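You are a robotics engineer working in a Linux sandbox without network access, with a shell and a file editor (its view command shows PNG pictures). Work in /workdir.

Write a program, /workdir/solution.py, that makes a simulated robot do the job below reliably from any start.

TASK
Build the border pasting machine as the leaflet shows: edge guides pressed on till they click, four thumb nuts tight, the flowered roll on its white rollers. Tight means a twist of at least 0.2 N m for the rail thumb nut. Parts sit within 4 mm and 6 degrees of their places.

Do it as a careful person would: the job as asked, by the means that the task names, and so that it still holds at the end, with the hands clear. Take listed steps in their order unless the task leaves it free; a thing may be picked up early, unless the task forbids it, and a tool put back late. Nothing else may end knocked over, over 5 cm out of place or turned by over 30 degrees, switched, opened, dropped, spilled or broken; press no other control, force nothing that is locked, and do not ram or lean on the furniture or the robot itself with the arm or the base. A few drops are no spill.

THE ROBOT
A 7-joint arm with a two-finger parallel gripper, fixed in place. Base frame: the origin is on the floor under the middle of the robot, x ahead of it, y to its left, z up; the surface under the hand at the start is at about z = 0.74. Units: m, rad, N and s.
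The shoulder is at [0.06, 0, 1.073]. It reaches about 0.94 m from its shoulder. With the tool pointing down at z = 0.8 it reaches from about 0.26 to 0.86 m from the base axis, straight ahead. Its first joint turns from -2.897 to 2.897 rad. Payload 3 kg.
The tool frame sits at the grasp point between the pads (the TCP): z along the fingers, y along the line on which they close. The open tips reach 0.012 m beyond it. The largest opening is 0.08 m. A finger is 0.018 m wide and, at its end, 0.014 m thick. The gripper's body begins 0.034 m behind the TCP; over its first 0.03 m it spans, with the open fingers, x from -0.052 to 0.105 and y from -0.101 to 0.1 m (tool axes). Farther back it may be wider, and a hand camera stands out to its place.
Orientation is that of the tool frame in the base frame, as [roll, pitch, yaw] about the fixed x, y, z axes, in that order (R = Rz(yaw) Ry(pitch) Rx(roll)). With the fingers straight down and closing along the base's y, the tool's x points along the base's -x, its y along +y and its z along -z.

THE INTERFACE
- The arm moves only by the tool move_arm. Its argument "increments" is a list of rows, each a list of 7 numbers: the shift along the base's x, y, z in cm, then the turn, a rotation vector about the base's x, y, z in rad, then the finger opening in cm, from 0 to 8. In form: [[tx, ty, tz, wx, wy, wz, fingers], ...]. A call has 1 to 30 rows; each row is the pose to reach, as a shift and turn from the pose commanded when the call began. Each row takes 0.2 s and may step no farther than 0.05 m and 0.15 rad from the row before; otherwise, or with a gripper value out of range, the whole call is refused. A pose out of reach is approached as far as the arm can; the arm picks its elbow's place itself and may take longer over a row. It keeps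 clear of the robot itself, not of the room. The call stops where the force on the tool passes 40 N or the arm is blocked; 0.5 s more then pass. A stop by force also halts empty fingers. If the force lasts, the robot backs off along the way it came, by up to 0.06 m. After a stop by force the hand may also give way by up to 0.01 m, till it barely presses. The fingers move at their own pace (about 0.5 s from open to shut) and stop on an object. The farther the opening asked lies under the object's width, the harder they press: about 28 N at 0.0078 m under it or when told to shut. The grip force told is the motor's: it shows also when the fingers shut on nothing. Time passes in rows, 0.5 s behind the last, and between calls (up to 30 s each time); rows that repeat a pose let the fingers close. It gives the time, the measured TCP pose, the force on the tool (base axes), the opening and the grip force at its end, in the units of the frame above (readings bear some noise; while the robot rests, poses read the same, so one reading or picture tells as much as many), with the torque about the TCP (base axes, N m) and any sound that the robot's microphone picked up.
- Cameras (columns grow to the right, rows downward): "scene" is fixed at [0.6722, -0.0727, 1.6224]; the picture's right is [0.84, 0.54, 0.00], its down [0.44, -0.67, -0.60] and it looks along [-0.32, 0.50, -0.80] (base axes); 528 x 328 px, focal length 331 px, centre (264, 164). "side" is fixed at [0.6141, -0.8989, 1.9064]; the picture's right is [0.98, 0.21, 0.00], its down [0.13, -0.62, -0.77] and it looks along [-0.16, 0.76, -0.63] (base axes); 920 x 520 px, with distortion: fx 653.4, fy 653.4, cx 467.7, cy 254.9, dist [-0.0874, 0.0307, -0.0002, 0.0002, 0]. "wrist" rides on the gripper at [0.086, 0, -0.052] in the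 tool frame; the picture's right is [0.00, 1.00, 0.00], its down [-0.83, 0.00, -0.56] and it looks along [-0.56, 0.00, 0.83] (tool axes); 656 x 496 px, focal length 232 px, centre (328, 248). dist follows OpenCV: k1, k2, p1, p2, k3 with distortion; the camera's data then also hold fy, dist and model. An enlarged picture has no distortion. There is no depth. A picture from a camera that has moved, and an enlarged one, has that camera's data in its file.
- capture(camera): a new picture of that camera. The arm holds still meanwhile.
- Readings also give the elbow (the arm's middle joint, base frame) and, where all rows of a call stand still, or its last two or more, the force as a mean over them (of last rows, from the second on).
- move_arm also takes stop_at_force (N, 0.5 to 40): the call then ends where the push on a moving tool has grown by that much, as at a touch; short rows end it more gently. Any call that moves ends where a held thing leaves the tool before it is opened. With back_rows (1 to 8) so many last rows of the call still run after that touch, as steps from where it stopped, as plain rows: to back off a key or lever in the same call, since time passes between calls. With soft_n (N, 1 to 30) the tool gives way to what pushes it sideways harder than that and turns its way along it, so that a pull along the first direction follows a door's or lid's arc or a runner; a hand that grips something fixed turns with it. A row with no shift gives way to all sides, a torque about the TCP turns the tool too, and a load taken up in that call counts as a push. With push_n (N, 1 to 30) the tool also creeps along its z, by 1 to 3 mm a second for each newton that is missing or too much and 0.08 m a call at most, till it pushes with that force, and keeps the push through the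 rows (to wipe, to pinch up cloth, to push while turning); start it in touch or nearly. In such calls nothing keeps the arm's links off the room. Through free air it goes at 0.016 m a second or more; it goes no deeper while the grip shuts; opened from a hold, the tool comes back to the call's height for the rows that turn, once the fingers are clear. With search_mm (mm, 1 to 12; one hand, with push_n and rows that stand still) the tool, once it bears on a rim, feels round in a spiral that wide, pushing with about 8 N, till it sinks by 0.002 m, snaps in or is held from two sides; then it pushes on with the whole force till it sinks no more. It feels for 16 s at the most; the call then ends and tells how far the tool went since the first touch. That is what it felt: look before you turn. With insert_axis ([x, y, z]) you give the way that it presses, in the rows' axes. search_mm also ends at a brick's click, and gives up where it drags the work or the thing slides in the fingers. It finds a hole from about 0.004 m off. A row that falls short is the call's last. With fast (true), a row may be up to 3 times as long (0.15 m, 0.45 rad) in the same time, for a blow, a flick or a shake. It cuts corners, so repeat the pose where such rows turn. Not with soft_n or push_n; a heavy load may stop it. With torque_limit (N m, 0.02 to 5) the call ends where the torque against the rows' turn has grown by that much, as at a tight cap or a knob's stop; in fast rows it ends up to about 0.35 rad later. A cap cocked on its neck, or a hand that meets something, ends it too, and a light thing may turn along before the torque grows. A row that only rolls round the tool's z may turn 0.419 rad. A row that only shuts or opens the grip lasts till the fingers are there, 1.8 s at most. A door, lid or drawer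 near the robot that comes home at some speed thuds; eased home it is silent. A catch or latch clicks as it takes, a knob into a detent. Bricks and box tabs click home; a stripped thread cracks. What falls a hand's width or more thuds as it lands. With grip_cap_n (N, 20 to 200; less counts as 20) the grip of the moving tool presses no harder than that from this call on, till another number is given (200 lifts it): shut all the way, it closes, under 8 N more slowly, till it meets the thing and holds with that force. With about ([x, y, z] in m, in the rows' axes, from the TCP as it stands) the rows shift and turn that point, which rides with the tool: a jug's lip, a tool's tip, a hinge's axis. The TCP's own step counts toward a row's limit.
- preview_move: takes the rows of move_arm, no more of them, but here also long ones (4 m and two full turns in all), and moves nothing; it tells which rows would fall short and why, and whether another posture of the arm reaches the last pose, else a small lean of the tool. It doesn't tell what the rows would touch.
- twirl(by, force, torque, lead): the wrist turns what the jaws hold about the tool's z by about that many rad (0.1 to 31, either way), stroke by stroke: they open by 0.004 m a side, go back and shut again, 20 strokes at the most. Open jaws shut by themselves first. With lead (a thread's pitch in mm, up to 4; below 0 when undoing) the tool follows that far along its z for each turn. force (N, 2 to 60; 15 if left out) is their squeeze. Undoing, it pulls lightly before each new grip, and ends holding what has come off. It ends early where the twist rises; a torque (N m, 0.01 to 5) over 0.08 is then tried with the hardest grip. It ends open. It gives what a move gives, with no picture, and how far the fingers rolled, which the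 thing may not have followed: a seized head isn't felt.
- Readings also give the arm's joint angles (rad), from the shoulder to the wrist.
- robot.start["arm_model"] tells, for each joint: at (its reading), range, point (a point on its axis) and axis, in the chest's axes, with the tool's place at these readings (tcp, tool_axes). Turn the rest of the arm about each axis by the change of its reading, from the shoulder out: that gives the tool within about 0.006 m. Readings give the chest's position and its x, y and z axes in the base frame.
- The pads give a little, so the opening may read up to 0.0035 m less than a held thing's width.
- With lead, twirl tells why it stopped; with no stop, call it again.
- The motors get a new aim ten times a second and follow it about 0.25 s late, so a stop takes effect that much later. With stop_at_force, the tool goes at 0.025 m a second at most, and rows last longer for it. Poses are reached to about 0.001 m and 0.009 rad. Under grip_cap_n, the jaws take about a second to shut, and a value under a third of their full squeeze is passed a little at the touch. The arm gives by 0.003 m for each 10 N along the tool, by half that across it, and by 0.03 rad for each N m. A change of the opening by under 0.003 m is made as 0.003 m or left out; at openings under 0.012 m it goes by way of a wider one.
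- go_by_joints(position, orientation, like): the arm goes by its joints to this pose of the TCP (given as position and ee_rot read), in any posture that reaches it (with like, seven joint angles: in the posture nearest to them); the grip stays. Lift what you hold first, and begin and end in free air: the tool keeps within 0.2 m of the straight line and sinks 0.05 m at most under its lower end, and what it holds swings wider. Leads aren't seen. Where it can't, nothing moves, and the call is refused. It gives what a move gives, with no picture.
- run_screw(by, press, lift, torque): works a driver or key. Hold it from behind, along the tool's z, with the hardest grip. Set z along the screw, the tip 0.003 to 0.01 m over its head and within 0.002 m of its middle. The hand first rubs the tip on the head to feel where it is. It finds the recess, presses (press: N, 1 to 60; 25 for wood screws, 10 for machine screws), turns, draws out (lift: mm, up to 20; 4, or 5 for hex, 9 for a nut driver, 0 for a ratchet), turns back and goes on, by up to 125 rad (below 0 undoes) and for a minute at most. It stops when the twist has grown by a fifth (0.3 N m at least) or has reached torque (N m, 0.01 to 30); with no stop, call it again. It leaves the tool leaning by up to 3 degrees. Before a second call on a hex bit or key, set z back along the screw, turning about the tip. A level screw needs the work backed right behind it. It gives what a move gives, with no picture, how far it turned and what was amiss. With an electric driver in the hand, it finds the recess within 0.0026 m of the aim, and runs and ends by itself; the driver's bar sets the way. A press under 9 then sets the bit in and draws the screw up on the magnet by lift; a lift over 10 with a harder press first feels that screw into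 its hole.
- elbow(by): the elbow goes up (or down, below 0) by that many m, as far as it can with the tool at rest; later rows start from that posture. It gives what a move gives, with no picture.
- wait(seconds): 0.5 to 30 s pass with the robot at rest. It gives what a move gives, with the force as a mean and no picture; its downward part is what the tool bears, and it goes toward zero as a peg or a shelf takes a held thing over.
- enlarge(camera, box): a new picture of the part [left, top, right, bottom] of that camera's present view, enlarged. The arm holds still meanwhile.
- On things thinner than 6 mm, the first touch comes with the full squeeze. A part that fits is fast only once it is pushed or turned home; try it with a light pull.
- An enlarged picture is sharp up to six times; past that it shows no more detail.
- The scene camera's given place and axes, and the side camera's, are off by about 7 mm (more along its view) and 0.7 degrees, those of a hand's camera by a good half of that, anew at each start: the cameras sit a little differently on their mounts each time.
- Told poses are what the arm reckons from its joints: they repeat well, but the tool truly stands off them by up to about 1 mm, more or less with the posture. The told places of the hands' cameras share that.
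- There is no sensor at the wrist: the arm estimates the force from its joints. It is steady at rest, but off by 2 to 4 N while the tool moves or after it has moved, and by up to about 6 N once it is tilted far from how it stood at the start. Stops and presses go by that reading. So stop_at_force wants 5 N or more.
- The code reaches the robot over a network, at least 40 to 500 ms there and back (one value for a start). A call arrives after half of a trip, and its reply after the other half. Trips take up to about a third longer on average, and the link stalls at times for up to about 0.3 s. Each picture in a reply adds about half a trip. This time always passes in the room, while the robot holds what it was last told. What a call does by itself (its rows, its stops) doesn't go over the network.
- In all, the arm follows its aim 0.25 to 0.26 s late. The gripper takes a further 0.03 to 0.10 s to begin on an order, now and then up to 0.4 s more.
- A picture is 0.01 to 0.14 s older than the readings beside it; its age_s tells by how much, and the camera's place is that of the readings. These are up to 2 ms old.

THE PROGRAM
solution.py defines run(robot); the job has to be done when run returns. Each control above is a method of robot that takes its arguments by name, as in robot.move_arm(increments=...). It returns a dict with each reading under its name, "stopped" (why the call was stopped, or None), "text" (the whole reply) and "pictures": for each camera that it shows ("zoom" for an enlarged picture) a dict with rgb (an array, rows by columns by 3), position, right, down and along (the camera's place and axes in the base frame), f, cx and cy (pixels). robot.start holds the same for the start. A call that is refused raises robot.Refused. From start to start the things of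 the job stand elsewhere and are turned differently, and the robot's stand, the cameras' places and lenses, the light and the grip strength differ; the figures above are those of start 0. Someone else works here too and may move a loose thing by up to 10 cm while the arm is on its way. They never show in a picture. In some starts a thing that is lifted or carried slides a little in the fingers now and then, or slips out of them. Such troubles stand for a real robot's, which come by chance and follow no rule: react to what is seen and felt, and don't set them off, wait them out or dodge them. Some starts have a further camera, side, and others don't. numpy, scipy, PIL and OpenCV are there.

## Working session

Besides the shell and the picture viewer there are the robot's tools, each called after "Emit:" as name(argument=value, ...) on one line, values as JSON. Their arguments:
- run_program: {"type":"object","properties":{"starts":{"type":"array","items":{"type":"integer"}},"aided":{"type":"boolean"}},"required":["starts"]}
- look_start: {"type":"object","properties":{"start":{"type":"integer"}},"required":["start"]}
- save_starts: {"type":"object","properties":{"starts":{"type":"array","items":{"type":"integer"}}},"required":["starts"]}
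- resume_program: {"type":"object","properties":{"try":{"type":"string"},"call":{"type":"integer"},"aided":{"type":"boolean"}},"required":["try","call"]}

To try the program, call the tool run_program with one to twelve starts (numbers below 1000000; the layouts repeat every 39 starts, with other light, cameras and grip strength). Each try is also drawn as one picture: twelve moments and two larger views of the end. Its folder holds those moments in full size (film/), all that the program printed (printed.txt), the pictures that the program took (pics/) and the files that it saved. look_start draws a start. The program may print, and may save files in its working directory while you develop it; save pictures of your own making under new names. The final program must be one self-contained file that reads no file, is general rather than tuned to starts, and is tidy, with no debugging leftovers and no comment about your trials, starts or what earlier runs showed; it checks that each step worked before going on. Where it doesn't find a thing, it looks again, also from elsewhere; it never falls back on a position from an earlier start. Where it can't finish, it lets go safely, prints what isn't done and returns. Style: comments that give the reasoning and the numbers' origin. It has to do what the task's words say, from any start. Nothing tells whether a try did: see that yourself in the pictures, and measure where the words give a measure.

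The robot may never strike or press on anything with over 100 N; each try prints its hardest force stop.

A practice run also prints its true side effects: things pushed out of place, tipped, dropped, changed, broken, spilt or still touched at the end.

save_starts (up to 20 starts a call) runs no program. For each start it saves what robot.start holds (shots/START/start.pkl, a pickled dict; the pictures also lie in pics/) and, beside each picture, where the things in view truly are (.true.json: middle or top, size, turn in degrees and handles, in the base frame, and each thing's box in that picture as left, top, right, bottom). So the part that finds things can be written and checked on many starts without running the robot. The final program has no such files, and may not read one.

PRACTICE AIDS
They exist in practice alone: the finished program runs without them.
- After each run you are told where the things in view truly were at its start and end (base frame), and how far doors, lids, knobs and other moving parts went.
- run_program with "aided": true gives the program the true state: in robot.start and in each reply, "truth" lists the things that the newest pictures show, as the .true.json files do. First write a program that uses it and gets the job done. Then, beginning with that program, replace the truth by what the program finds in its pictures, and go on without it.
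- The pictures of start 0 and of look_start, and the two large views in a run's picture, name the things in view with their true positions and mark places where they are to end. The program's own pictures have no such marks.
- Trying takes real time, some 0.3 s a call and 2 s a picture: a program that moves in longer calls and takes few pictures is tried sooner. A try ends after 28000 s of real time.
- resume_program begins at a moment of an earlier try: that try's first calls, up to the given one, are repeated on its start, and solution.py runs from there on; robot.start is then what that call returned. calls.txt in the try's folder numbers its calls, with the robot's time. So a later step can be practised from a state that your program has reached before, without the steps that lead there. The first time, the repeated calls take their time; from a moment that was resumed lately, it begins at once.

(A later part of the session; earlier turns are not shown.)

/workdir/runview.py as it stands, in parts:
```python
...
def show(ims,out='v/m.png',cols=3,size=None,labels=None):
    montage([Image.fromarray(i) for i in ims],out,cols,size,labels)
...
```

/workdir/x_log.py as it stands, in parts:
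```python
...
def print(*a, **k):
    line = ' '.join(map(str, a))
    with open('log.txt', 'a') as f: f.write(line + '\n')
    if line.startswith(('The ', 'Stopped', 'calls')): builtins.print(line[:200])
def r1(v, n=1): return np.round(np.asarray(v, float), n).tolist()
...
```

Emit:
run_program(starts=[40,41,42,46,48,53])

```text
start 40: the program ran to its end; ended at 1510 s after 692 calls; force stops 0; side effects: none; picture: runs/027_start40/film.png
truly, at the start (base frame, m): pasting machine frame middle [0.586, 0.485, 0.789], turned -42.0 degrees; ribbed paste roller middle [0.243, 0.686, 0.776], turned -45.0 degrees; press roller middle [0.284, 0.645, 0.764], turned -45.0 degrees; idler roller middle [0.318, 0.611, 0.762], turned -45.0 degrees; idler roller middle [0.351, 0.578, 0.762], turned -45.0 degrees; wiper bar middle [0.385, 0.544, 0.764], turned -45.0 degrees; flowered border roll middle [0.373, 0.762, 0.773], turned -45.0 degrees; paste trough middle [0.854, 0.29, 0.76], turned 9.0 degrees; keeper rail middle [0.72, 0.2, 0.76], turned -45.0 degrees; keeper rail middle [0.75, 0.23, 0.76], turned -45.0 degrees; edge guide middle [0.423, 0.546, 0.755], turned 52.0 degrees; edge guide middle [0.3, 0.789, 0.755], turned 128.0 degrees; rail thumb nut middle [0.604, 0.2, 0.751], turned -82.0 degrees; rail thumb nut middle [0.559, 0.242, 0.747], turned 38.0 degrees; rail thumb nut middle [0.695, 0.138, 0.755], turned -9.0 degrees; rail thumb nut middle [0.751, 0.358, 0.755], turned 133.0 degrees
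truly, at the end (base frame, m): pasting machine frame middle [0.566, 0.471, 0.789], turned -40.0 degrees; ribbed paste roller middle [0.604, 0.439, 0.783], turned -41.0 degrees; press roller middle [0.584, 0.457, 0.803], turned -40.0 degrees; idler roller middle [0.532, 0.502, 0.79], turned -41.0 degrees; idler roller middle [0.499, 0.529, 0.79], turned -40.0 degrees; wiper bar middle [0.624, 0.422, 0.798], turned 139.0 degrees; flowered border roll middle [0.314, 0.609, 0.773], turned 30.0 degrees; paste trough middle [0.606, 0.438, 0.763], turned 140.0 degrees; keeper rail middle [0.72, 0.2, 0.76], turned -45.0 degrees; keeper rail middle [0.75, 0.23, 0.76], turned -45.0 degrees; edge guide middle [0.52, 0.442, 0.802], turned 66.0 degrees; edge guide middle [0.259, 0.78, 0.748], turned 10.0 degrees; rail thumb nut middle [0.604, 0.2, 0.751], turned -82.0 degrees; rail thumb nut middle [0.559, 0.242, 0.747], turned 38.0 degrees; rail thumb nut middle [0.695, 0.138, 0.755], turned -9.0 degrees; rail thumb nut middle [0.751, 0.358, 0.755], turned 133.0 degrees
Stopped: the edge guide could not be built in. Not built in: edge guide, rail, rail, thumb nut, thumb nut, thumb nut, thumb nut, flowered roll
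calls 692 real 1833 s

start 41: the program ran to its end; ended at 2412 s after 855 calls; force stops 1, the hardest at 40 N; side effects: none; picture: runs/027_start41/film.png
truly, at the start (base frame, m): pasting machine frame middle [0.438, 0.56, 0.789], turned -42.0 degrees; ribbed paste roller middle [0.081, 0.746, 0.776], turned -41.0 degrees; press roller middle [0.125, 0.707, 0.764], turned -41.0 degrees; idler roller middle [0.161, 0.676, 0.762], turned -41.0 degrees; idler roller middle [0.195, 0.645, 0.762], turned -41.0 degrees; wiper bar middle [0.237, 0.586, 0.761], turned 137.0 degrees; flowered border roll middle [0.205, 0.829, 0.773], turned -41.0 degrees; paste trough middle [0.706, 0.381, 0.76], turned 27.0 degrees; keeper rail middle [0.57, 0.276, 0.76], turned -51.0 degrees; keeper rail middle [0.604, 0.304, 0.76], turned -51.0 degrees; edge guide middle [0.287, 0.753, 0.755], turned -71.0 degrees; edge guide middle [0.35, 0.724, 0.755], turned -40.0 degrees; rail thumb nut middle [0.73, 0.27, 0.755], turned 47.0 degrees; rail thumb nut middle [0.594, 0.457, 0.755], turned -19.0 degrees; rail thumb nut middle [0.562, 0.178, 0.755], turned 45.0 degrees; rail thumb nut middle [0.481, 0.292, 0.755], turned -49.0 degrees
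truly, at the end (base frame, m): pasting machine frame middle [0.436, 0.558, 0.789], turned -42.0 degrees; ribbed paste roller middle [0.473, 0.525, 0.783], turned -42.0 degrees; press roller middle [0.454, 0.543, 0.803], turned -42.0 degrees; idler roller middle [0.371, 0.619, 0.79], turned -42.0 degrees; idler roller middle [0.403, 0.59, 0.79], turned -42.0 degrees; wiper bar middle [0.493, 0.508, 0.798], turned 138.0 degrees; flowered border roll middle [0.387, 0.604, 0.815], turned 138.0 degrees; paste trough middle [0.475, 0.524, 0.763], turned -43.0 degrees; keeper rail middle [0.388, 0.507, 0.819], turned -42.0 degrees; keeper rail middle [0.483, 0.609, 0.819], turned -42.0 degrees; edge guide middle [0.388, 0.53, 0.802], turned 38.0 degrees; edge guide middle [0.46, 0.608, 0.802], turned 50.0 degrees; rail thumb nut middle [0.303, 0.585, 0.83], turned 84.0 degrees; rail thumb nut middle [0.398, 0.688, 0.83], turned -1.0 degrees; rail thumb nut middle [0.569, 0.531, 0.83], turned 85.0 degrees; rail thumb nut middle [0.474, 0.428, 0.83], turned -30.0 degrees
The machine is built.
calls 855 real 3181 s

start 42: the program ran to its end; ended at 2679 s after 1007 calls; force stops 0; side effects: none; picture: runs/027_start42/film.png
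truly, at the start (base frame, m): pasting machine frame middle [0.462, 0.499, 0.789], turned -46.0 degrees; ribbed paste roller middle [0.135, 0.741, 0.776], turned -46.0 degrees; press roller middle [0.176, 0.699, 0.764], turned -46.0 degrees; idler roller middle [0.209, 0.665, 0.762], turned -46.0 degrees; idler roller middle [0.241, 0.632, 0.762], turned -46.0 degrees; wiper bar middle [0.274, 0.597, 0.764], turned -46.0 degrees; flowered border roll middle [0.266, 0.815, 0.773], turned -46.0 degrees; paste trough middle [0.793, 0.3, 0.76], turned -139.0 degrees; keeper rail middle [0.633, 0.229, 0.76], turned -43.0 degrees; keeper rail middle [0.663, 0.26, 0.76], turned -43.0 degrees; edge guide middle [0.326, 0.795, 0.755], turned 77.0 degrees; edge guide middle [0.343, 0.739, 0.755], turned -95.0 degrees; rail thumb nut middle [0.493, 0.263, 0.755], turned 129.0 degrees; rail thumb nut middle [0.577, 0.213, 0.755], turned -43.0 degrees; rail thumb nut middle [0.604, 0.407, 0.753], turned -135.0 degrees; rail thumb nut middle [0.668, 0.315, 0.755], turned 64.0 degrees
truly, at the end (base frame, m): pasting machine frame middle [0.462, 0.499, 0.789], turned -46.0 degrees; ribbed paste roller middle [0.497, 0.464, 0.783], turned -46.0 degrees; press roller middle [0.478, 0.482, 0.803], turned -46.0 degrees; idler roller middle [0.43, 0.532, 0.79], turned -46.0 degrees; idler roller middle [0.401, 0.563, 0.79], turned -46.0 degrees; wiper bar middle [0.515, 0.445, 0.798], turned -46.0 degrees; flowered border roll middle [0.416, 0.548, 0.815], turned -46.0 degrees; paste trough middle [0.499, 0.463, 0.763], turned -46.0 degrees; keeper rail middle [0.411, 0.45, 0.819], turned -46.0 degrees; keeper rail middle [0.512, 0.548, 0.819], turned -46.0 degrees; edge guide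 middle [0.489, 0.547, 0.802], turned -108.0 degrees; edge guide middle [0.413, 0.474, 0.802], turned 67.0 degrees; rail thumb nut middle [0.492, 0.367, 0.83], turned 121.0 degrees; rail thumb nut middle [0.331, 0.533, 0.83], turned -13.0 degrees; rail thumb nut middle [0.593, 0.465, 0.83], turned -167.0 degrees; rail thumb nut middle [0.431, 0.631, 0.83], turned 96.0 degrees
The machine is built.
calls 1007 real 3433 s

start 46: the program ran to its end; ended at 2296 s after 934 calls; force stops 0; side effects: none; picture: runs/027_start46/film.png
truly, at the start (base frame, m): pasting machine frame middle [0.475, 0.475, 0.789], turned -153.0 degrees; ribbed paste roller middle [0.147, 0.741, 0.776], turned -53.0 degrees; press roller middle [0.182, 0.695, 0.764], turned -53.0 degrees; idler roller middle [0.211, 0.657, 0.762], turned -53.0 degrees; idler roller middle [0.239, 0.62, 0.762], turned -53.0 degrees; wiper bar middle [0.268, 0.582, 0.764], turned -53.0 degrees; flowered border roll middle [0.286, 0.799, 0.773], turned -53.0 degrees; paste trough middle [0.769, 0.302, 0.76], turned -137.0 degrees; keeper rail middle [0.613, 0.234, 0.76], turned -44.0 degrees; keeper rail middle [0.643, 0.265, 0.76], turned -44.0 degrees; edge guide middle [0.402, 0.791, 0.748], turned -127.0 degrees; edge guide middle [0.379, 0.701, 0.755], turned 82.0 degrees; rail thumb nut middle [0.619, 0.402, 0.755], turned 14.0 degrees; rail thumb nut middle [0.651, 0.438, 0.755], turned 159.0 degrees; rail thumb nut middle [0.594, 0.123, 0.747], turned -144.0 degrees; rail thumb nut middle [0.533, 0.258, 0.755], turned 15.0 degrees
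truly, at the end (base frame, m): pasting machine frame middle [0.474, 0.474, 0.789], turned -153.0 degrees; ribbed paste roller middle [0.43, 0.452, 0.783], turned -152.0 degrees; press roller middle [0.454, 0.463, 0.803], turned 28.0 degrees; idler roller middle [0.552, 0.516, 0.79], turned 27.0 degrees; idler roller middle [0.515, 0.496, 0.79], turned 27.0 degrees; wiper bar middle [0.407, 0.44, 0.798], turned 28.0 degrees; flowered border roll middle [0.533, 0.506, 0.815], turned 27.0 degrees; paste trough middle [0.429, 0.452, 0.763], turned -153.0 degrees; keeper rail middle [0.443, 0.536, 0.819], turned -153.0 degrees; keeper rail middle [0.507, 0.413, 0.819], turned -153.0 degrees; edge guide middle [0.513, 0.435, 0.802], turned 167.0 degrees; edge guide middle [0.464, 0.529, 0.802], turned -44.0 degrees; rail thumb nut middle [0.403, 0.359, 0.83], turned -40.0 degrees; rail thumb nut middle [0.339, 0.483, 0.83], turned -39.0 degrees; rail thumb nut middle [0.609, 0.466, 0.83], turned -114.0 degrees; rail thumb nut middle [0.545, 0.59, 0.83], turned -17.0 degrees
The machine is built.
calls 934 real 3111 s

start 48: the program ran to its end; ended at 2304 s after 886 calls; force stops 0; side effects: none; picture: runs/027_start48/film.png
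truly, at the start (base frame, m): pasting machine frame middle [0.428, 0.471, 0.789], turned -155.0 degrees; ribbed paste roller middle [0.095, 0.678, 0.776], turned -42.0 degrees; press roller middle [0.138, 0.639, 0.764], turned -42.0 degrees; idler roller middle [0.174, 0.607, 0.762], turned -42.0 degrees; idler roller middle [0.208, 0.576, 0.762], turned -42.0 degrees; wiper bar middle [0.243, 0.543, 0.764], turned -42.0 degrees; flowered border roll middle [0.221, 0.759, 0.773], turned -42.0 degrees; paste trough middle [0.74, 0.34, 0.76], turned 38.0 degrees; keeper rail middle [0.567, 0.216, 0.76], turned -45.0 degrees; keeper rail middle [0.597, 0.246, 0.76], turned -45.0 degrees; edge guide middle [0.193, 0.807, 0.755], turned 164.0 degrees; edge guide middle [0.237, 0.468, 0.747], turned -35.0 degrees; rail thumb nut middle [0.455, 0.202, 0.747], turned -131.0 degrees; rail thumb nut middle [0.693, 0.231, 0.755], turned 120.0 degrees; rail thumb nut middle [0.549, 0.358, 0.755], turned 80.0 degrees; rail thumb nut middle [0.578, 0.077, 0.747], turned -49.0 degrees
truly, at the end (base frame, m): pasting machine frame middle [0.427, 0.471, 0.789], turned -155.0 degrees; ribbed paste roller middle [0.382, 0.45, 0.783], turned 25.0 degrees; press roller middle [0.406, 0.461, 0.803], turned 25.0 degrees; idler roller middle [0.508, 0.508, 0.79], turned 25.0 degrees; idler roller middle [0.469, 0.49, 0.79], turned 25.0 degrees; wiper bar middle [0.358, 0.438, 0.798], turned 25.0 degrees; flowered border roll middle [0.488, 0.5, 0.815], turned 25.0 degrees; paste trough middle [0.38, 0.45, 0.763], turned 25.0 degrees; keeper rail middle [0.457, 0.408, 0.819], turned -155.0 degrees; keeper rail middle [0.397, 0.534, 0.819], turned -155.0 degrees; edge guide middle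 [0.419, 0.526, 0.802], turned -34.0 degrees; edge guide middle [0.464, 0.43, 0.802], turned 149.0 degrees; rail thumb nut middle [0.352, 0.358, 0.83], turned -128.0 degrees; rail thumb nut middle [0.503, 0.584, 0.83], turned 85.0 degrees; rail thumb nut middle [0.562, 0.457, 0.83], turned 23.0 degrees; rail thumb nut middle [0.293, 0.485, 0.83], turned -19.0 degrees
The machine is built.
calls 886 real 3053 s

start 53: the program ran to its end; ended at 2123 s after 810 calls; force stops 0; side effects: none; picture: runs/027_start53/film.png
truly, at the start (base frame, m): pasting machine frame middle [0.519, 0.549, 0.789], turned -46.0 degrees; ribbed paste roller middle [0.183, 0.774, 0.776], turned -44.0 degrees; press roller middle [0.225, 0.734, 0.764], turned -44.0 degrees; idler roller middle [0.26, 0.701, 0.762], turned -44.0 degrees; idler roller middle [0.293, 0.669, 0.762], turned -44.0 degrees; wiper bar middle [0.328, 0.636, 0.764], turned -44.0 degrees; flowered border roll middle [0.311, 0.853, 0.773], turned -44.0 degrees; paste trough middle [0.824, 0.387, 0.76], turned -175.0 degrees; keeper rail middle [0.654, 0.278, 0.76], turned -45.0 degrees; keeper rail middle [0.685, 0.309, 0.76], turned -45.0 degrees; edge guide middle [0.41, 0.675, 0.754], turned -44.0 degrees; edge guide middle [0.324, 0.779, 0.755], turned -138.0 degrees; rail thumb nut middle [0.63, 0.425, 0.755], turned -111.0 degrees; rail thumb nut middle [0.692, 0.37, 0.755], turned -132.0 degrees; rail thumb nut middle [0.64, 0.222, 0.755], turned -45.0 degrees; rail thumb nut middle [0.547, 0.321, 0.755], turned 86.0 degrees
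truly, at the end (base frame, m): pasting machine frame middle [0.502, 0.525, 0.789], turned -46.0 degrees; ribbed paste roller middle [0.537, 0.489, 0.783], turned -46.0 degrees; press roller middle [0.518, 0.508, 0.803], turned -46.0 degrees; idler roller middle [0.442, 0.589, 0.79], turned -46.0 degrees; idler roller middle [0.471, 0.558, 0.79], turned -46.0 degrees; wiper bar middle [0.555, 0.47, 0.798], turned 134.0 degrees; flowered border roll middle [0.456, 0.573, 0.815], turned -46.0 degrees; paste trough middle [0.537, 0.486, 0.763], turned -46.0 degrees; keeper rail middle [0.451, 0.477, 0.819], turned -46.0 degrees; keeper rail middle [0.553, 0.573, 0.819], turned -46.0 degrees; edge guide middle [0.453, 0.5, 0.802], turned -118.0 degrees; edge guide middle [0.53, 0.573, 0.802], turned -70.0 degrees; rail thumb nut middle [0.633, 0.489, 0.83], turned 173.0 degrees; rail thumb nut middle [0.372, 0.561, 0.83], turned -80.0 degrees; rail thumb nut middle [0.473, 0.657, 0.83], turned 9.0 degrees; rail thumb nut middle [0.532, 0.393, 0.83], turned 113.0 degrees
The machine is built.
calls 810 real 2876 s
```

```bash
cd /workdir; python digest.py 027 14 | cut -c1-200; sed -n '/== step 7/,$p' runs/027_start40/log.txt | cut -c1-170 | head -50
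```

```text
027_start40 Stopped: the edge guide  calls 692 real 1833 s |  {} boards 2 fixtures 3  grip  tw []
   minq {'find_leaflet': (0.75, 'white', '27'), 'fit_frame': (0.73, 'green', '169'), 'check_part': (0.18, 'blue', '431'), 'grip': (0.61, '3', '263'), 'check_seat': (0.73, 'black', '284')}
  s0 draw: r 804 [-23.7, -16.5, 0.0] call 135
  s3 slid pic266 q=0.85 d=[-3.0, 0.0, 0.3] r=[-0.0, 0.4, 0.0] w=18.7 imprint
  s7 edge guide: the edge guide is not where it was
  s7 flowered roll g0.0 [0.6 x-5 y0 o62] [0.0 x0 y0 o58] halt0 daring 0.8 call 450 12s at [372.0, 761.0, 774.0]
  s7 edge guide: no edge guide was found that the fingers can get at
  s7 edge guide: no edge guide was found that the fingers can get at
  s7 edge guide: no edge guide was found that the fingers can get at
  s7 edge guide: no edge guide was found that the fingers can get at
  s7 edge guide: no edge guide was found that the fingers can get at
  s7 edge guide: no edge guide was found that the fingers can get at
  s7 edge guide: no edge guide was found that the fingers can get at
  s7 edge guide: no edge guide was found that the fingers can get at
  s7 edge guide: no edge guide was found that the fingers can get at
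  s7 edge guide: no edge guide was found that the fingers can get at
  ... 5 more
027_start41 The machine is built. calls 855 real 3181 s |  {} boards 2 fixtures 3  grip 31.2 tw [0.42, 0.44, 0.47, 0.3]
   minq {'find_leaflet': (0.75, 'white', '27'), 'check_part': (0.66, 'brass', '763'), 'grip': (0.61, '3', '247'), 'fit_frame': (0.61, 'green', '155'), 'check_seat': (0.75, 'black', '268')}
  s7 edge guide: the edge guide did not come between the fingers
  s7 edge guide: the edge guide lies otherwise than was planned for
  s12 search
027_start42 The machine is built. calls 1007 real 3433 s |  {} boards 2 fixtures 3  grip 38.9 tw [0.38, 0.45, 0.4, 0.5]
   minq {'find_leaflet': (0.78, 'white', '27'), 'check_part': (0.12, 'black', '240'), 'grip': (0.57, '3', '269'), 'fit_frame': (0.69, 'green', '931'), 'check_seat': (0.74, 'white', '660')}
  s3 press roller: the press roller is not where it was
  s4 white roller: the white roller is not where it was
  s5 white roller: no white roller was found that the fingers can get at
  s5 white roller: no white roller was found that the fingers can get at
  s5 white roller: no white roller was found that the fingers can get at
  s6 slid pic498 q=0.72 d=[1.8, -0.5, -0.4] r=[0.2, 5.8, -0.0] w=14.1 learn
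027_start46 The machine is built. calls 934 real 3111 s |  {} boards 2 fixtures 3  grip 31.9 tw [0.59, 0.43, 0.28, 0.25]
   minq {'find_leaflet': (0.79, 'white', '27'), 'check_part': (0.55, 'brass', '729'), 'grip': (0.63, '3', '246'), 'fit_frame': (0.71, 'green', '901'), 'check_seat': (0.7, 'black', '267')}
  s3 slid pic249 q=0.83 d=[-2.8, 0.0, 0.3] r=[-0.0, 0.6, -0.1] w=19.0 imprint
  s7 edge guide: the edge guide did not come between the fingers
  s12 thumb nut: the thumb nut is not where it was
  s12 thumb nut: the thumb nut is not where it was
  s13 thumb nut: the thumb nut lies otherwise than was planned for
027_start48 The machine is built. calls 886 real 3053 s |  {} boards 2 fixtures 3  grip 24.1 tw [0.28, 0.38, 0.34, 0.46]
   minq {'find_leaflet': (0.81, 'white', '27'), 'check_part': (0.67, 'brass', '709'), 'grip': (0.7, '3', '245'), 'fit_frame': (0.73, 'green', '723'), 'check_seat': (0.74, 'black', '266')}
  s7 edge guide g3.4 [4.3 x10 y-10 o23] [0.0 x0 y-10 o23] halt1 daring 0.8 call 437 11s at [237.0, 468.0, 748.0]
  s11 search
027_start53 The machine is built. calls 810 real 2876 s |  {} boards 2 fixtures 3  grip 29.2 tw [0.29, 0.31, 0.4, 0.45]
   minq {'find_leaflet': (0.82, 'white', '27'), 'fit_frame': (0.66, 'green', '170'), 'check_part': (0.74, 'blue', '378'), 'grip': (0.35, '7', '420'), 'check_seat': (0.76, 'blue', '409')}
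  s0 draw: r 806 [-16.4, -26.1, 0.0] call 137
  s3 slid pic265 q=0.84 d=[-2.7, -0.0, 0.2] r=[-0.0, 0.6, -0.0] w=18.9 imprint
  s6 slid pic383 q=0.80 d=[1.5, -0.2, -0.4] r=[0.0, 5.4, 0.0] w=13.9 learn
  s7 slid pic448 q=0.75 d=[1.9, 0.1, -0.7] r=[0.1, 6.0, -0.0] w=13.9 learn
== step 7 edge guide from call 428
edge guide g1.7 [2.6 x0 y-10 o40] [0.0 x0 y0 o36] halt1 daring 0.0 call 428 5s at [300.0, 789.0, 755.0]
   fit check_part blue pic431 n=1 q=0.18 d=[-1.3, 1.9, -0.3] r=[0.1, 0.0, 1.3]
edge guide: the edge guide is not where it was
   fit recognise blue pic438 n=2 q=0.21 d=[0.8, 0.3, 1.7] r=[-7.0, -7.0, -0.0]
   fit recognise blue pic450 n=2 q=0.89 d=[-0.0, 0.0, -0.0] r=[0.6, -3.2, -0.0]
flowered roll g0.0 [0.6 x-5 y0 o62] [0.0 x0 y0 o58] halt0 daring 0.8 call 450 12s at [372.0, 761.0, 774.0]
   fit check_part white pic453 n=1 q=0.87 d=[-0.5, -0.1, 0.2] r=[-0.0, 0.0, -0.0]
   grip pic458 q=0.85 d=[0.2, -0.2, 0.5] r=[0.0, -0.0, 0.1] w=49.1 learn
   grip pic461 q=0.90 d=[0.0, -0.0, -0.0] r=[0.0, 0.0, 0.0] w=49.1 imprint
   grip pic464 q=0.88 d=[-0.1, -0.0, 0.0] r=[0.0, -0.0, 0.0] w=49.1 imprint
   lowered [-0.0, 0.2, 0.6] F [0.0, 0.5, 1.0]
   fit recognise white pic474 n=2 q=0.93 d=[0.0, -0.0, 0.0] r=[-3.0, 5.1, -0.0]
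edge guide: no edge guide was found that the fingers can get at
edge guide: no edge guide was found that the fingers can get at
   board [-1.5, 1.5, 0.0]
   board [1.7, -2.3, 0.1]
   fit recognise brass pic504 n=2 q=0.77 d=[-0.1, -0.0, 0.2] r=[0.3, 0.1, 5.5]
   fit recognise white pic510 n=2 q=0.79 d=[-0.0, 0.0, -0.1] r=[-0.0, 0.0, -0.0]
   fit recognise white pic516 n=2 q=0.77 d=[-0.0, 0.0, -0.0] r=[0.0, -0.0, -0.0]
   fit recognise brass pic522 n=2 q=0.78 d=[-0.1, -0.1, 0.1] r=[-2.7, -2.9, 4.3]
   fit recognise brass pic528 n=2 q=0.83 d=[0.0, -0.0, -0.0] r=[-0.0, -0.1, 8.4]
   fit recognise brass pic534 n=2 q=0.76 d=[-0.0, 0.0, 0.1] r=[0.3, -0.2, 5.4]
   fit recognise white pic540 n=2 q=0.92 d=[0.0, -0.0, -0.0] r=[-3.9, 6.6, 0.0]
   fit recognise blue pic546 n=2 q=0.89 d=[-0.0, 0.0, -0.0] r=[0.6, -2.7, 0.0]
edge guide: no edge guide was found that the fingers can get at
edge guide: no edge guide was found that the fingers can get at
edge guide: no edge guide was found that the fingers can get at
   board [0.1, -0.6, 0.0]
   board [-1.0, 0.5, 0.0]
   fit recognise brass pic576 n=2 q=0.78 d=[0.0, 0.0, -0.0] r=[0.3, -0.1, 12.7]
   fit recognise white pic582 n=2 q=0.79 d=[-0.0, -0.0, 0.0] r=[0.0, 0.0, -0.0]
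   fit recognise white pic588 n=2 q=0.77 d=[0.0, -0.0, 0.1] r=[0.0, -0.0, 0.0]
   fit recognise brass pic594 n=2 q=0.77 d=[-0.2, -0.2, 0.4] r=[-0.7, -0.6, 1.4]
   fit recognise brass pic600 n=2 q=0.81 d=[-0.1, -0.1, 0.2] r=[-0.0, -0.0, 6.1]
   fit recognise brass pic606 n=2 q=0.77 d=[0.0, 0.0, -0.0] r=[0.1, -0.1, 7.7]
   fit recognise white pic612 n=2 q=0.93 d=[0.0, 0.0, -0.0] r=[-4.6, 8.0, 0.0]
   #613 elbow rows=0 {'by': 0.3} t=1276 z=905.2 F=[-0.1, 1.4, 2.7] w=58.1 q3=0.21  
   fit recognise blue pic619 n=2 q=0.88 d=[-0.0, -0.0, 0.0] r=[0.6, -3.2, -0.0]
edge guide: no edge guide was found that the fingers can get at
edge guide: no edge guide was found that the fingers can get at
edge guide: no edge guide was found that the fingers can get at
   board [0.7, 1.2, -0.1]
   board [1.1, 0.6, -0.0]
   fit recognise brass pic649 n=2 q=0.78 d=[0.0, 0.1, -0.1] r=[0.5, 0.1, 11.3]
   fit recognise white pic655 n=2 q=0.80 d=[-0.0, 0.0, -0.0] r=[-0.0, 0.0, -0.0]
   fit recognise white pic661 n=2 q=0.78 d=[-0.0, -0.0, 0.0] r=[-0.0, 0.0, -0.0]
   fit recognise brass pic667 n=2 q=0.74 d=[-0.1, 0.1, 0.1] r=[-1.5, -1.5, 2.7]
   fit recognise brass pic673 n=2 q=0.82 d=[-0.1, -0.0, 0.1] r=[-0.1, 0.1, 0.4]
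   fit recognise brass pic679 n=2 q=0.77 d=[-0.1, 0.1, 0.0] r=[0.1, -0.0, 5.1]
```

```bash
cd /workdir && sed -n '/== step 7/,/== step 8/p' runs/027_start41/log.txt | cut -c1-150 | head -24; echo; sed -n '/== step 7/,/== step 8/p' runs/027_start46/log.txt | cut -c1-150 | head -26; echo;  sed -n '/== step 7/,/== step 8/p' runs/027_start53/log.txt | cut -c1-150 | head -16
```

```text
== step 7 edge guide from call 396
edge guide g2.1 [2.3 x0 y1 o27] [2.0 x0 y0 o23] halt1 daring 0.0 call 396 27s at [349.0, 725.0, 757.0]
   fit check_part blue pic400 n=1 q=0.90 d=[0.1, -0.1, -0.1] r=[0.1, 0.1, -0.1]
   fit check_part blue pic403 n=2 q=0.90 d=[0.0, -0.0, 0.1] r=[0.0, 0.0, -0.2]
   board [-0.5, -0.1, -0.0]
   grip pic408 q=0.81 d=[0.5, 0.4, -0.2] r=[-0.0, -0.6, 0.1] w=14.0 learn
   grip pic411 q=0.88 d=[-0.0, 0.0, -0.0] r=[0.0, -0.0, -0.1] w=14.0 imprint
   grip pic415 q=0.86 d=[-0.1, -0.1, 0.1] r=[-0.0, 0.1, 0.1] w=14.0 imprint
   lowered [-0.0, 0.4, 1.4] F [-0.9, -1.1, 2.5]
   #419 move_arm rows=7 {'fast': True} t=980 z=764.8 F=[0.2, -0.2, -1.4] w=58.0 q3=0.16  
   #420 move_arm rows=4 {'fast': True} t=981 z=764.6 F=[-0.6, 0.1, -1.6] w=58.0 q3=-0.05  
edge guide: the edge guide did not come between the fingers
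   fit recognise blue pic431 n=2 q=0.13 d=[-0.1, -0.2, 0.7] r=[0.3, 1.4, -1.7]
   fit recognise blue pic443 n=2 q=0.92 d=[-0.0, -0.0, 0.0] r=[-28.6, -4.6, -0.1]
edge guide g1.0 [4.4 x0 y-20 o27] [0.0 x0 y55 o23] halt0 daring 0.0 call 443 1s at [154.0, 728.0, 757.0]
   fit check_part blue pic446 n=1 q=0.89 d=[0.1, 0.2, -0.8] r=[0.1, -0.5, 0.0]
   fit check_part blue pic449 n=2 q=0.89 d=[-0.2, 0.2, -0.6] r=[0.0, -0.3, 0.1]
   board [4.1, 0.7, 0.1]
edge guide: the edge guide lies otherwise than was planned for
edge guide g2.0 [6.1 x0 y40 o20] [1.6 x0 y-35 o23] halt0 daring 0.0 call 449 1s at [154.0, 729.0, 756.0]
   fit check_part blue pic453 n=1 q=0.91 d=[0.5, 0.0, -0.3] r=[-0.0, 0.1, 0.0]
   fit check_part blue pic456 n=2 q=0.94 d=[0.1, -0.0, 0.3] r=[-0.1, 0.6, -0.1]
   grip pic461 q=0.83 d=[-0.0, -0.0, 0.4] r=[-0.0, -1.1, 0.0] w=13.6 learn
   grip pic464 q=0.90 d=[0.0, -0.0, -0.0] r=[-0.0, -0.0, 0.0] w=13.6 imprint

== step 7 edge guide from call 404
flowered roll g0.0 [1.2 x-10 y0 o62] [0.0 x0 y0 o58] halt0 daring 0.0 call 404 15s at [285.0, 799.0, 775.0]
   fit check_part white pic407 n=1 q=0.87 d=[-1.2, -0.1, -0.0] r=[0.0, -0.1, -0.0]
   grip pic412 q=0.86 d=[1.4, -0.1, -0.1] r=[0.0, -0.2, -0.3] w=49.1 learn
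   grip pic415 q=0.91 d=[-0.0, 0.0, -0.0] r=[-0.0, -0.0, -0.0] w=49.1 imprint
   grip pic418 q=0.88 d=[-0.1, -0.1, 0.1] r=[0.0, 0.0, -0.0] w=49.1 imprint
   lowered [-0.2, -0.1, 1.6] F [0.2, -0.7, 4.1]
   fit recognise white pic428 n=2 q=0.92 d=[-0.0, -0.0, -0.0] r=[-1.5, 2.5, 0.0]
edge guide g5.1 [2.1 x0 y-20 o36] [0.0 x0 y0 o36] halt1 daring 0.0 call 428 8s at [402.0, 792.0, 748.0]
   fit check_part blue pic431 n=1 q=0.90 d=[-0.2, 0.6, 0.5] r=[0.4, 0.5, 0.7]
   fit check_part blue pic434 n=2 q=0.87 d=[-0.3, 0.5, 0.3] r=[0.3, 0.4, 0.9]
   board [-0.8, -0.6, 0.0]
   grip pic439 q=0.64 d=[-0.4, -0.2, 0.6] r=[-2.0, 0.0, -0.5] w=27.2 learn
   grip pic442 q=0.78 d=[0.0, 0.0, 0.4] r=[-0.7, 0.2, 0.5] w=27.2 imprint
   grip pic446 q=0.84 d=[0.3, -0.0, -0.9] r=[1.1, -0.3, -0.8] w=27.2 imprint
   lowered [0.1, -0.1, 0.5] F [0.8, 0.9, 2.0]
   #450 move_arm rows=7 {'fast': True} t=826 z=764.1 F=[-0.1, -0.5, 0.2] w=58.2 q3=0.19  
edge guide: the edge guide did not come between the fingers
   fit recognise blue pic461 n=2 q=0.05 d=[-1.8, -0.3, 1.9] r=[-1.6, 0.9, -1.7]
   fit recognise blue pic473 n=2 q=0.87 d=[0.0, -0.0, -0.0] r=[-33.8, 27.4, -0.2]
edge guide g2.0 [4.1 x0 y-30 o27] [0.4 x0 y60 o23] halt0 daring 0.0 call 473 1s at [675.0, 396.0, 756.0]
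   fit check_part blue pic477 n=1 q=0.92 d=[0.3, -0.5, -0.9] r=[0.4, 0.5, -0.1]
   fit check_part blue pic480 n=2 q=0.92 d=[0.1, -0.5, -0.8] r=[0.3, 0.4, -0.1]
   board [1.0, -1.2, 0.0]
   grip pic485 q=0.82 d=[-0.2, -0.1, 0.8] r=[-0.2, 2.9, -0.3] w=13.7 learn
   grip pic488 q=0.89 d=[0.0, -0.0, -0.0] r=[0.0, 0.0, 0.1] w=13.7 imprint

== step 7 edge guide from call 409
edge guide g2.0 [5.0 x0 y-31 o27] [0.4 x0 y60 o23] halt0 daring 0.0 call 409 1s at [323.0, 779.0, 756.0]
   fit check_part blue pic412 n=1 q=0.91 d=[-0.1, 0.4, -0.3] r=[-0.5, 0.6, 0.1]
   fit check_part blue pic415 n=2 q=0.89 d=[-0.1, 0.2, -0.0] r=[-0.8, 0.8, 0.1]
   board [-0.3, -0.3, -0.0]
   grip pic420 q=0.35 d=[-0.5, -0.1, 0.5] r=[0.0, 2.2, 0.1] w=13.6 learn
   grip pic423 q=0.77 d=[-0.4, -0.3, 0.4] r=[0.3, 2.2, 0.3] w=13.6 model
   grip pic427 q=0.89 d=[0.2, -0.0, -0.1] r=[0.1, -0.0, 0.1] w=13.6 model
   lowered [0.1, 0.4, 0.5] F [-1.8, -0.4, -2.1]
   fit recognise blue pic437 n=2 q=0.84 d=[-0.0, -0.0, 0.0] r=[-0.0, 0.0, -14.6]
edge guide g0.0 [0.0 x0 y0 o27] [1.0 x0 y0 o23] seat daring 0.0 call 437 0s at [681.0, 183.0, 762.0]
   fit check_part blue pic440 n=1 q=0.86 d=[1.1, 1.5, -1.2] r=[6.3, -3.9, 0.0]
   fit check_part blue pic443 n=2 q=0.82 d=[0.9, 1.3, 0.1] r=[5.7, -3.5, 0.0]
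   board [-0.4, 0.9, 0.0]
   grip pic448 q=0.75 d=[1.9, 0.1, -0.7] r=[0.1, 6.0, -0.0] w=13.9 learn
   grip pic451 q=0.86 d=[-0.1, -0.0, 0.1] r=[-0.0, 0.1, 0.0] w=13.9 imprint
```

```bash
cd /workdir && sed -n '/== step 3/,/== step 6/p' runs/027_start42/log.txt | cut -c1-130 | grep -v "fit_frame\|board" | head -60; for s in 40 41 46 48 53; do sed -n '/== step 3/,/== step 4/p' runs/027_start$s/log.txt | grep "grip\|check_seat" | cut -c1-100; done
```

```text
== step 3 press roller from call 237
press roller g0.0 [0.3 x0 y0 o32] [1.8 x25 y0 o28] seat daring 0.0 call 237 0s at [175.0, 699.0, 764.0]
   fit check_part black pic240 n=1 q=0.12 d=[1.4, -1.5, -1.0] r=[-0.3, 0.3, -3.5]
press roller: the press roller is not where it was
   fit recognise black pic246 n=2 q=0.46 d=[0.1, -1.9, 3.1] r=[3.9, 6.4, 2.2]
   fit recognise black pic258 n=2 q=0.81 d=[-0.0, -0.0, 0.1] r=[-0.8, -0.7, -0.0]
press roller g0.0 [1.3 x0 y0 o25] [1.8 x25 y0 o28] seat daring 0.0 call 258 1s at [182.0, 692.0, 764.0]
   fit check_part black pic261 n=1 q=0.89 d=[0.2, 0.6, -0.7] r=[0.2, -0.2, -0.1]
   fit check_part black pic264 n=2 q=0.86 d=[-0.4, -0.4, -0.2] r=[0.6, -0.7, -0.0]
   grip pic269 q=0.57 d=[2.1, 0.3, -0.7] r=[-0.0, 0.3, 0.1] w=18.9 learn
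   grip pic272 q=0.82 d=[-0.6, 0.4, -0.5] r=[0.0, 0.9, 0.1] w=18.9 model
   grip pic280 q=0.77 d=[0.1, -0.0, -0.2] r=[-0.0, -0.0, 0.1] w=18.9 model
   lowered [0.3, -0.1, -0.4] F [3.0, -0.4, -0.7]
   fit check_seat black pic290 n=2 q=0.77 d=[0.2, 0.0, -0.5] r=[0.2, -0.2, 0.0]
== step 4 white roller from call 290
white roller g0.0 [0.2 x0 y0 o28] [0.6 x30 y0 o24] seat daring 0.0 call 290 2s at [241.0, 632.0, 763.0]
   fit check_part white pic293 n=1 q=0.27 d=[-4.1, 4.2, -0.7] r=[-0.0, 0.0, -0.6]
white roller: the white roller is not where it was
   fit recognise white pic299 n=2 q=0.71 d=[-0.1, -0.0, 0.5] r=[6.1, 6.1, 0.1]
white roller g0.0 [0.2 x0 y0 o28] [0.6 x30 y0 o24] seat daring 0.0 call 299 1s at [209.0, 665.0, 763.0]
   fit check_part white pic302 n=1 q=0.93 d=[4.9, -6.8, 0.8] r=[-0.2, 0.2, 0.5]
   fit check_part white pic305 n=2 q=0.88 d=[4.5, -7.2, 0.6] r=[0.1, -0.1, 0.5]
   grip pic310 q=0.83 d=[-0.8, 0.1, 0.7] r=[0.0, 0.2, 0.1] w=15.2 learn
   grip pic313 q=0.87 d=[-0.1, -0.0, 0.0] r=[-0.0, -0.1, 0.0] w=15.2 imprint
   grip pic321 q=0.74 d=[0.1, -0.1, -0.1] r=[-0.0, 0.2, 0.1] w=15.2 imprint
   lowered [-0.3, 0.0, 0.7] F [1.5, 0.9, 0.9]
   fit check_seat white pic331 n=2 q=0.83 d=[0.4, 0.5, 0.7] r=[0.0, -0.0, 0.3]
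== step 5 white roller from call 331
white roller: no white roller was found that the fingers can get at
white roller: no white roller was found that the fingers can get at
white roller: no white roller was found that the fingers can get at
   fit recognise white pic361 n=2 q=0.72 d=[-0.0, -0.0, 0.1] r=[-0.0, 0.0, -0.0]
   fit recognise brass pic367 n=2 q=0.81 d=[-0.1, -0.1, 0.2] r=[0.1, 0.2, 7.0]
   fit recognise white pic373 n=2 q=0.71 d=[0.0, -0.0, -0.1] r=[-0.0, 0.0, -0.0]
   fit recognise brass pic379 n=2 q=0.77 d=[-0.0, 0.0, 0.1] r=[-0.1, -0.0, 3.4]
   fit recognise brass pic385 n=2 q=0.75 d=[-0.1, -0.1, 0.2] r=[-0.3, 0.2, 5.6]
   fit recognise brass pic391 n=2 q=0.87 d=[-0.0, 0.1, 0.0] r=[2.8, -2.8, 0.0]
   fit recognise blue pic397 n=2 q=0.90 d=[0.0, -0.0, -0.0] r=[-1.6, 20.9, 0.1]
   fit recognise blue pic403 n=2 q=0.88 d=[0.0, 0.0, 0.0] r=[5.9, 17.3, 0.1]
   fit recognise white pic409 n=2 q=0.92 d=[-0.0, -0.0, -0.0] r=[-1.4, -1.3, -0.0]
   fit recognise white pic415 n=2 q=0.91 d=[-0.0, 0.0, -0.0] r=[-5.4, -5.3, -0.0]
white roller g0.0 [0.2 x0 y0 o28] [0.1 x0 y0 o24] seat daring 0.0 call 415 0s at [247.0, 625.0, 763.0]
   fit check_part white pic418 n=1 q=0.93 d=[-0.7, -0.3, 0.7] r=[-0.2, 0.2, 0.0]
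   fit check_part white pic421 n=2 q=0.94 d=[-0.5, -0.2, 0.2] r=[-0.2, 0.2, 0.0]
   grip pic426 q=0.85 d=[-0.1, 0.6, 0.1] r=[-0.0, -0.3, 0.2] w=14.8 learn
   grip pic429 q=0.89 d=[-0.1, -0.0, 0.1] r=[-0.0, -0.1, 0.0] w=14.8 imprint
   grip pic437 q=0.86 d=[0.1, -0.0, -0.2] r=[-0.0, 0.1, 0.0] w=14.8 imprint
   lowered [-0.0, -0.5, 0.3] F [1.7, -1.5, -0.7]
   fit check_seat white pic447 n=2 q=0.87 d=[0.3, 0.5, 1.1] r=[-0.0, -0.0, -0.3]
== step 6 edge guide from call 447
   grip pic263 q=0.61 d=[2.3, 0.6, -0.6] r=[0.0, 0.4, 0.1] w=18.7 learn
   grip pic266 q=0.85 d=[-3.0, 0.0, 0.3] r=[-0.0, 0.4, 0.0] w=18.7 imprint
   grip pic274 q=0.80 d=[0.1, 0.0, -0.1] r=[-0.0, 0.1, 0.1] w=18.7 imprint
   fit check_seat black pic284 n=2 q=0.73 d=[0.0, 0.3, -0.4] r=[0.1, -0.1, 0.0]
   grip pic247 q=0.61 d=[1.8, -0.1, -0.8] r=[-0.0, 0.6, 0.0] w=18.8 learn
   grip pic250 q=0.84 d=[-2.4, 0.0, 0.3] r=[-0.0, 0.4, -0.0] w=18.8 imprint
   grip pic258 q=0.84 d=[0.0, -0.1, -0.1] r=[-0.0, 0.1, 0.1] w=18.8 imprint
   fit check_seat black pic268 n=2 q=0.75 d=[0.2, 0.2, 0.3] r=[0.1, -0.1, 0.0]
   grip pic246 q=0.63 d=[1.5, 0.1, -1.1] r=[-0.0, 0.9, -0.1] w=19.0 learn
   grip pic249 q=0.83 d=[-2.8, 0.0, 0.3] r=[-0.0, 0.6, -0.1] w=19.0 imprint
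   grip pic257 q=0.82 d=[-0.3, -0.1, 0.2] r=[0.0, -0.2, 0.0] w=19.0 imprint
   fit check_seat black pic267 n=2 q=0.70 d=[0.6, -0.6, 0.1] r=[0.1, 0.0, 0.1]
   grip pic245 q=0.70 d=[1.4, -0.2, -0.7] r=[-0.0, 0.6, 0.0] w=19.2 learn
   grip pic248 q=0.82 d=[-0.1, 0.0, 0.1] r=[-0.0, -0.0, 0.0] w=19.2 imprint
   grip pic256 q=0.80 d=[-1.9, 0.1, 0.3] r=[-0.0, 0.2, 0.0] w=19.2 imprint
   fit check_seat black pic266 n=2 q=0.74 d=[0.1, -0.0, -0.2] r=[0.2, 0.1, 0.1]
   grip pic262 q=0.61 d=[2.0, 0.2, -0.6] r=[-0.0, 0.4, -0.1] w=18.9 learn
   grip pic265 q=0.84 d=[-2.7, -0.0, 0.2] r=[-0.0, 0.6, -0.0] w=18.9 imprint
   grip pic273 q=0.84 d=[-0.1, -0.1, 0.1] r=[-0.0, -0.1, 0.0] w=18.9 imprint
   fit check_seat black pic283 n=2 q=0.77 d=[-0.3, -0.0, -0.7] r=[0.2, -0.2, -0.1]
```

```bash
cd /workdir && cat > /tmp/d.py <<'E'
import sys; sys.path.insert(0,'/workdir')
from t_world import *
ims=[];lab=[]
for d,ns in [('027_start41',(415,428,431,443)),('027_start46',(446,458,461,473))]:
    R=Run(d); print(d,[n for n in R.tools if ns[0]<=n<=ns[-1]])
    for n in ns:
        n=min(R.tools,key=lambda k:abs(k-n)); print(n,r1(np.array(R.tools[n][0])*1000,0)); ims.append(R.raw(n)); lab.append(n)
show(ims,cols=4,size=(400,302),labels=lab)
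E
python /tmp/d.py; sed -n 416,425p runs/027_start41/calls.txt;  sed -n 447,456p runs/027_start46/calls.txt
```

```text
027_start41 [415, 428, 431, 434, 437, 440, 443]
415 [153.0, 683.0, 771.0]
428 [149.0, 681.0, 854.0]
431 [143.0, 682.0, 853.0]
443 [159.0, 732.0, 854.0]
027_start46 [446, 458, 461, 464, 467, 470, 473]
446 [670.0, 338.0, 780.0]
458 [677.0, 351.0, 854.0]
461 [682.0, 345.0, 853.0]
473 [682.0, 398.0, 855.0]
416 972.8 s move_arm
417 975.2 s move_arm
418 977.1 s move_arm
419 979.6 s move_arm
420 981.3 s move_arm
421 983.1 s move_arm
422 985.4 s move_arm
423 987.2 s move_arm
424 989.0 s move_arm
425 991.0 s move_arm
447 821.2 s move_arm
448 823.2 s move_arm
449 824.5 s move_arm
450 826.5 s move_arm
451 827.9 s move_arm
452 829.7 s move_arm
453 831.0 s move_arm
454 832.4 s move_arm
455 834.0 s move_arm
456 838.8 s move_arm
```

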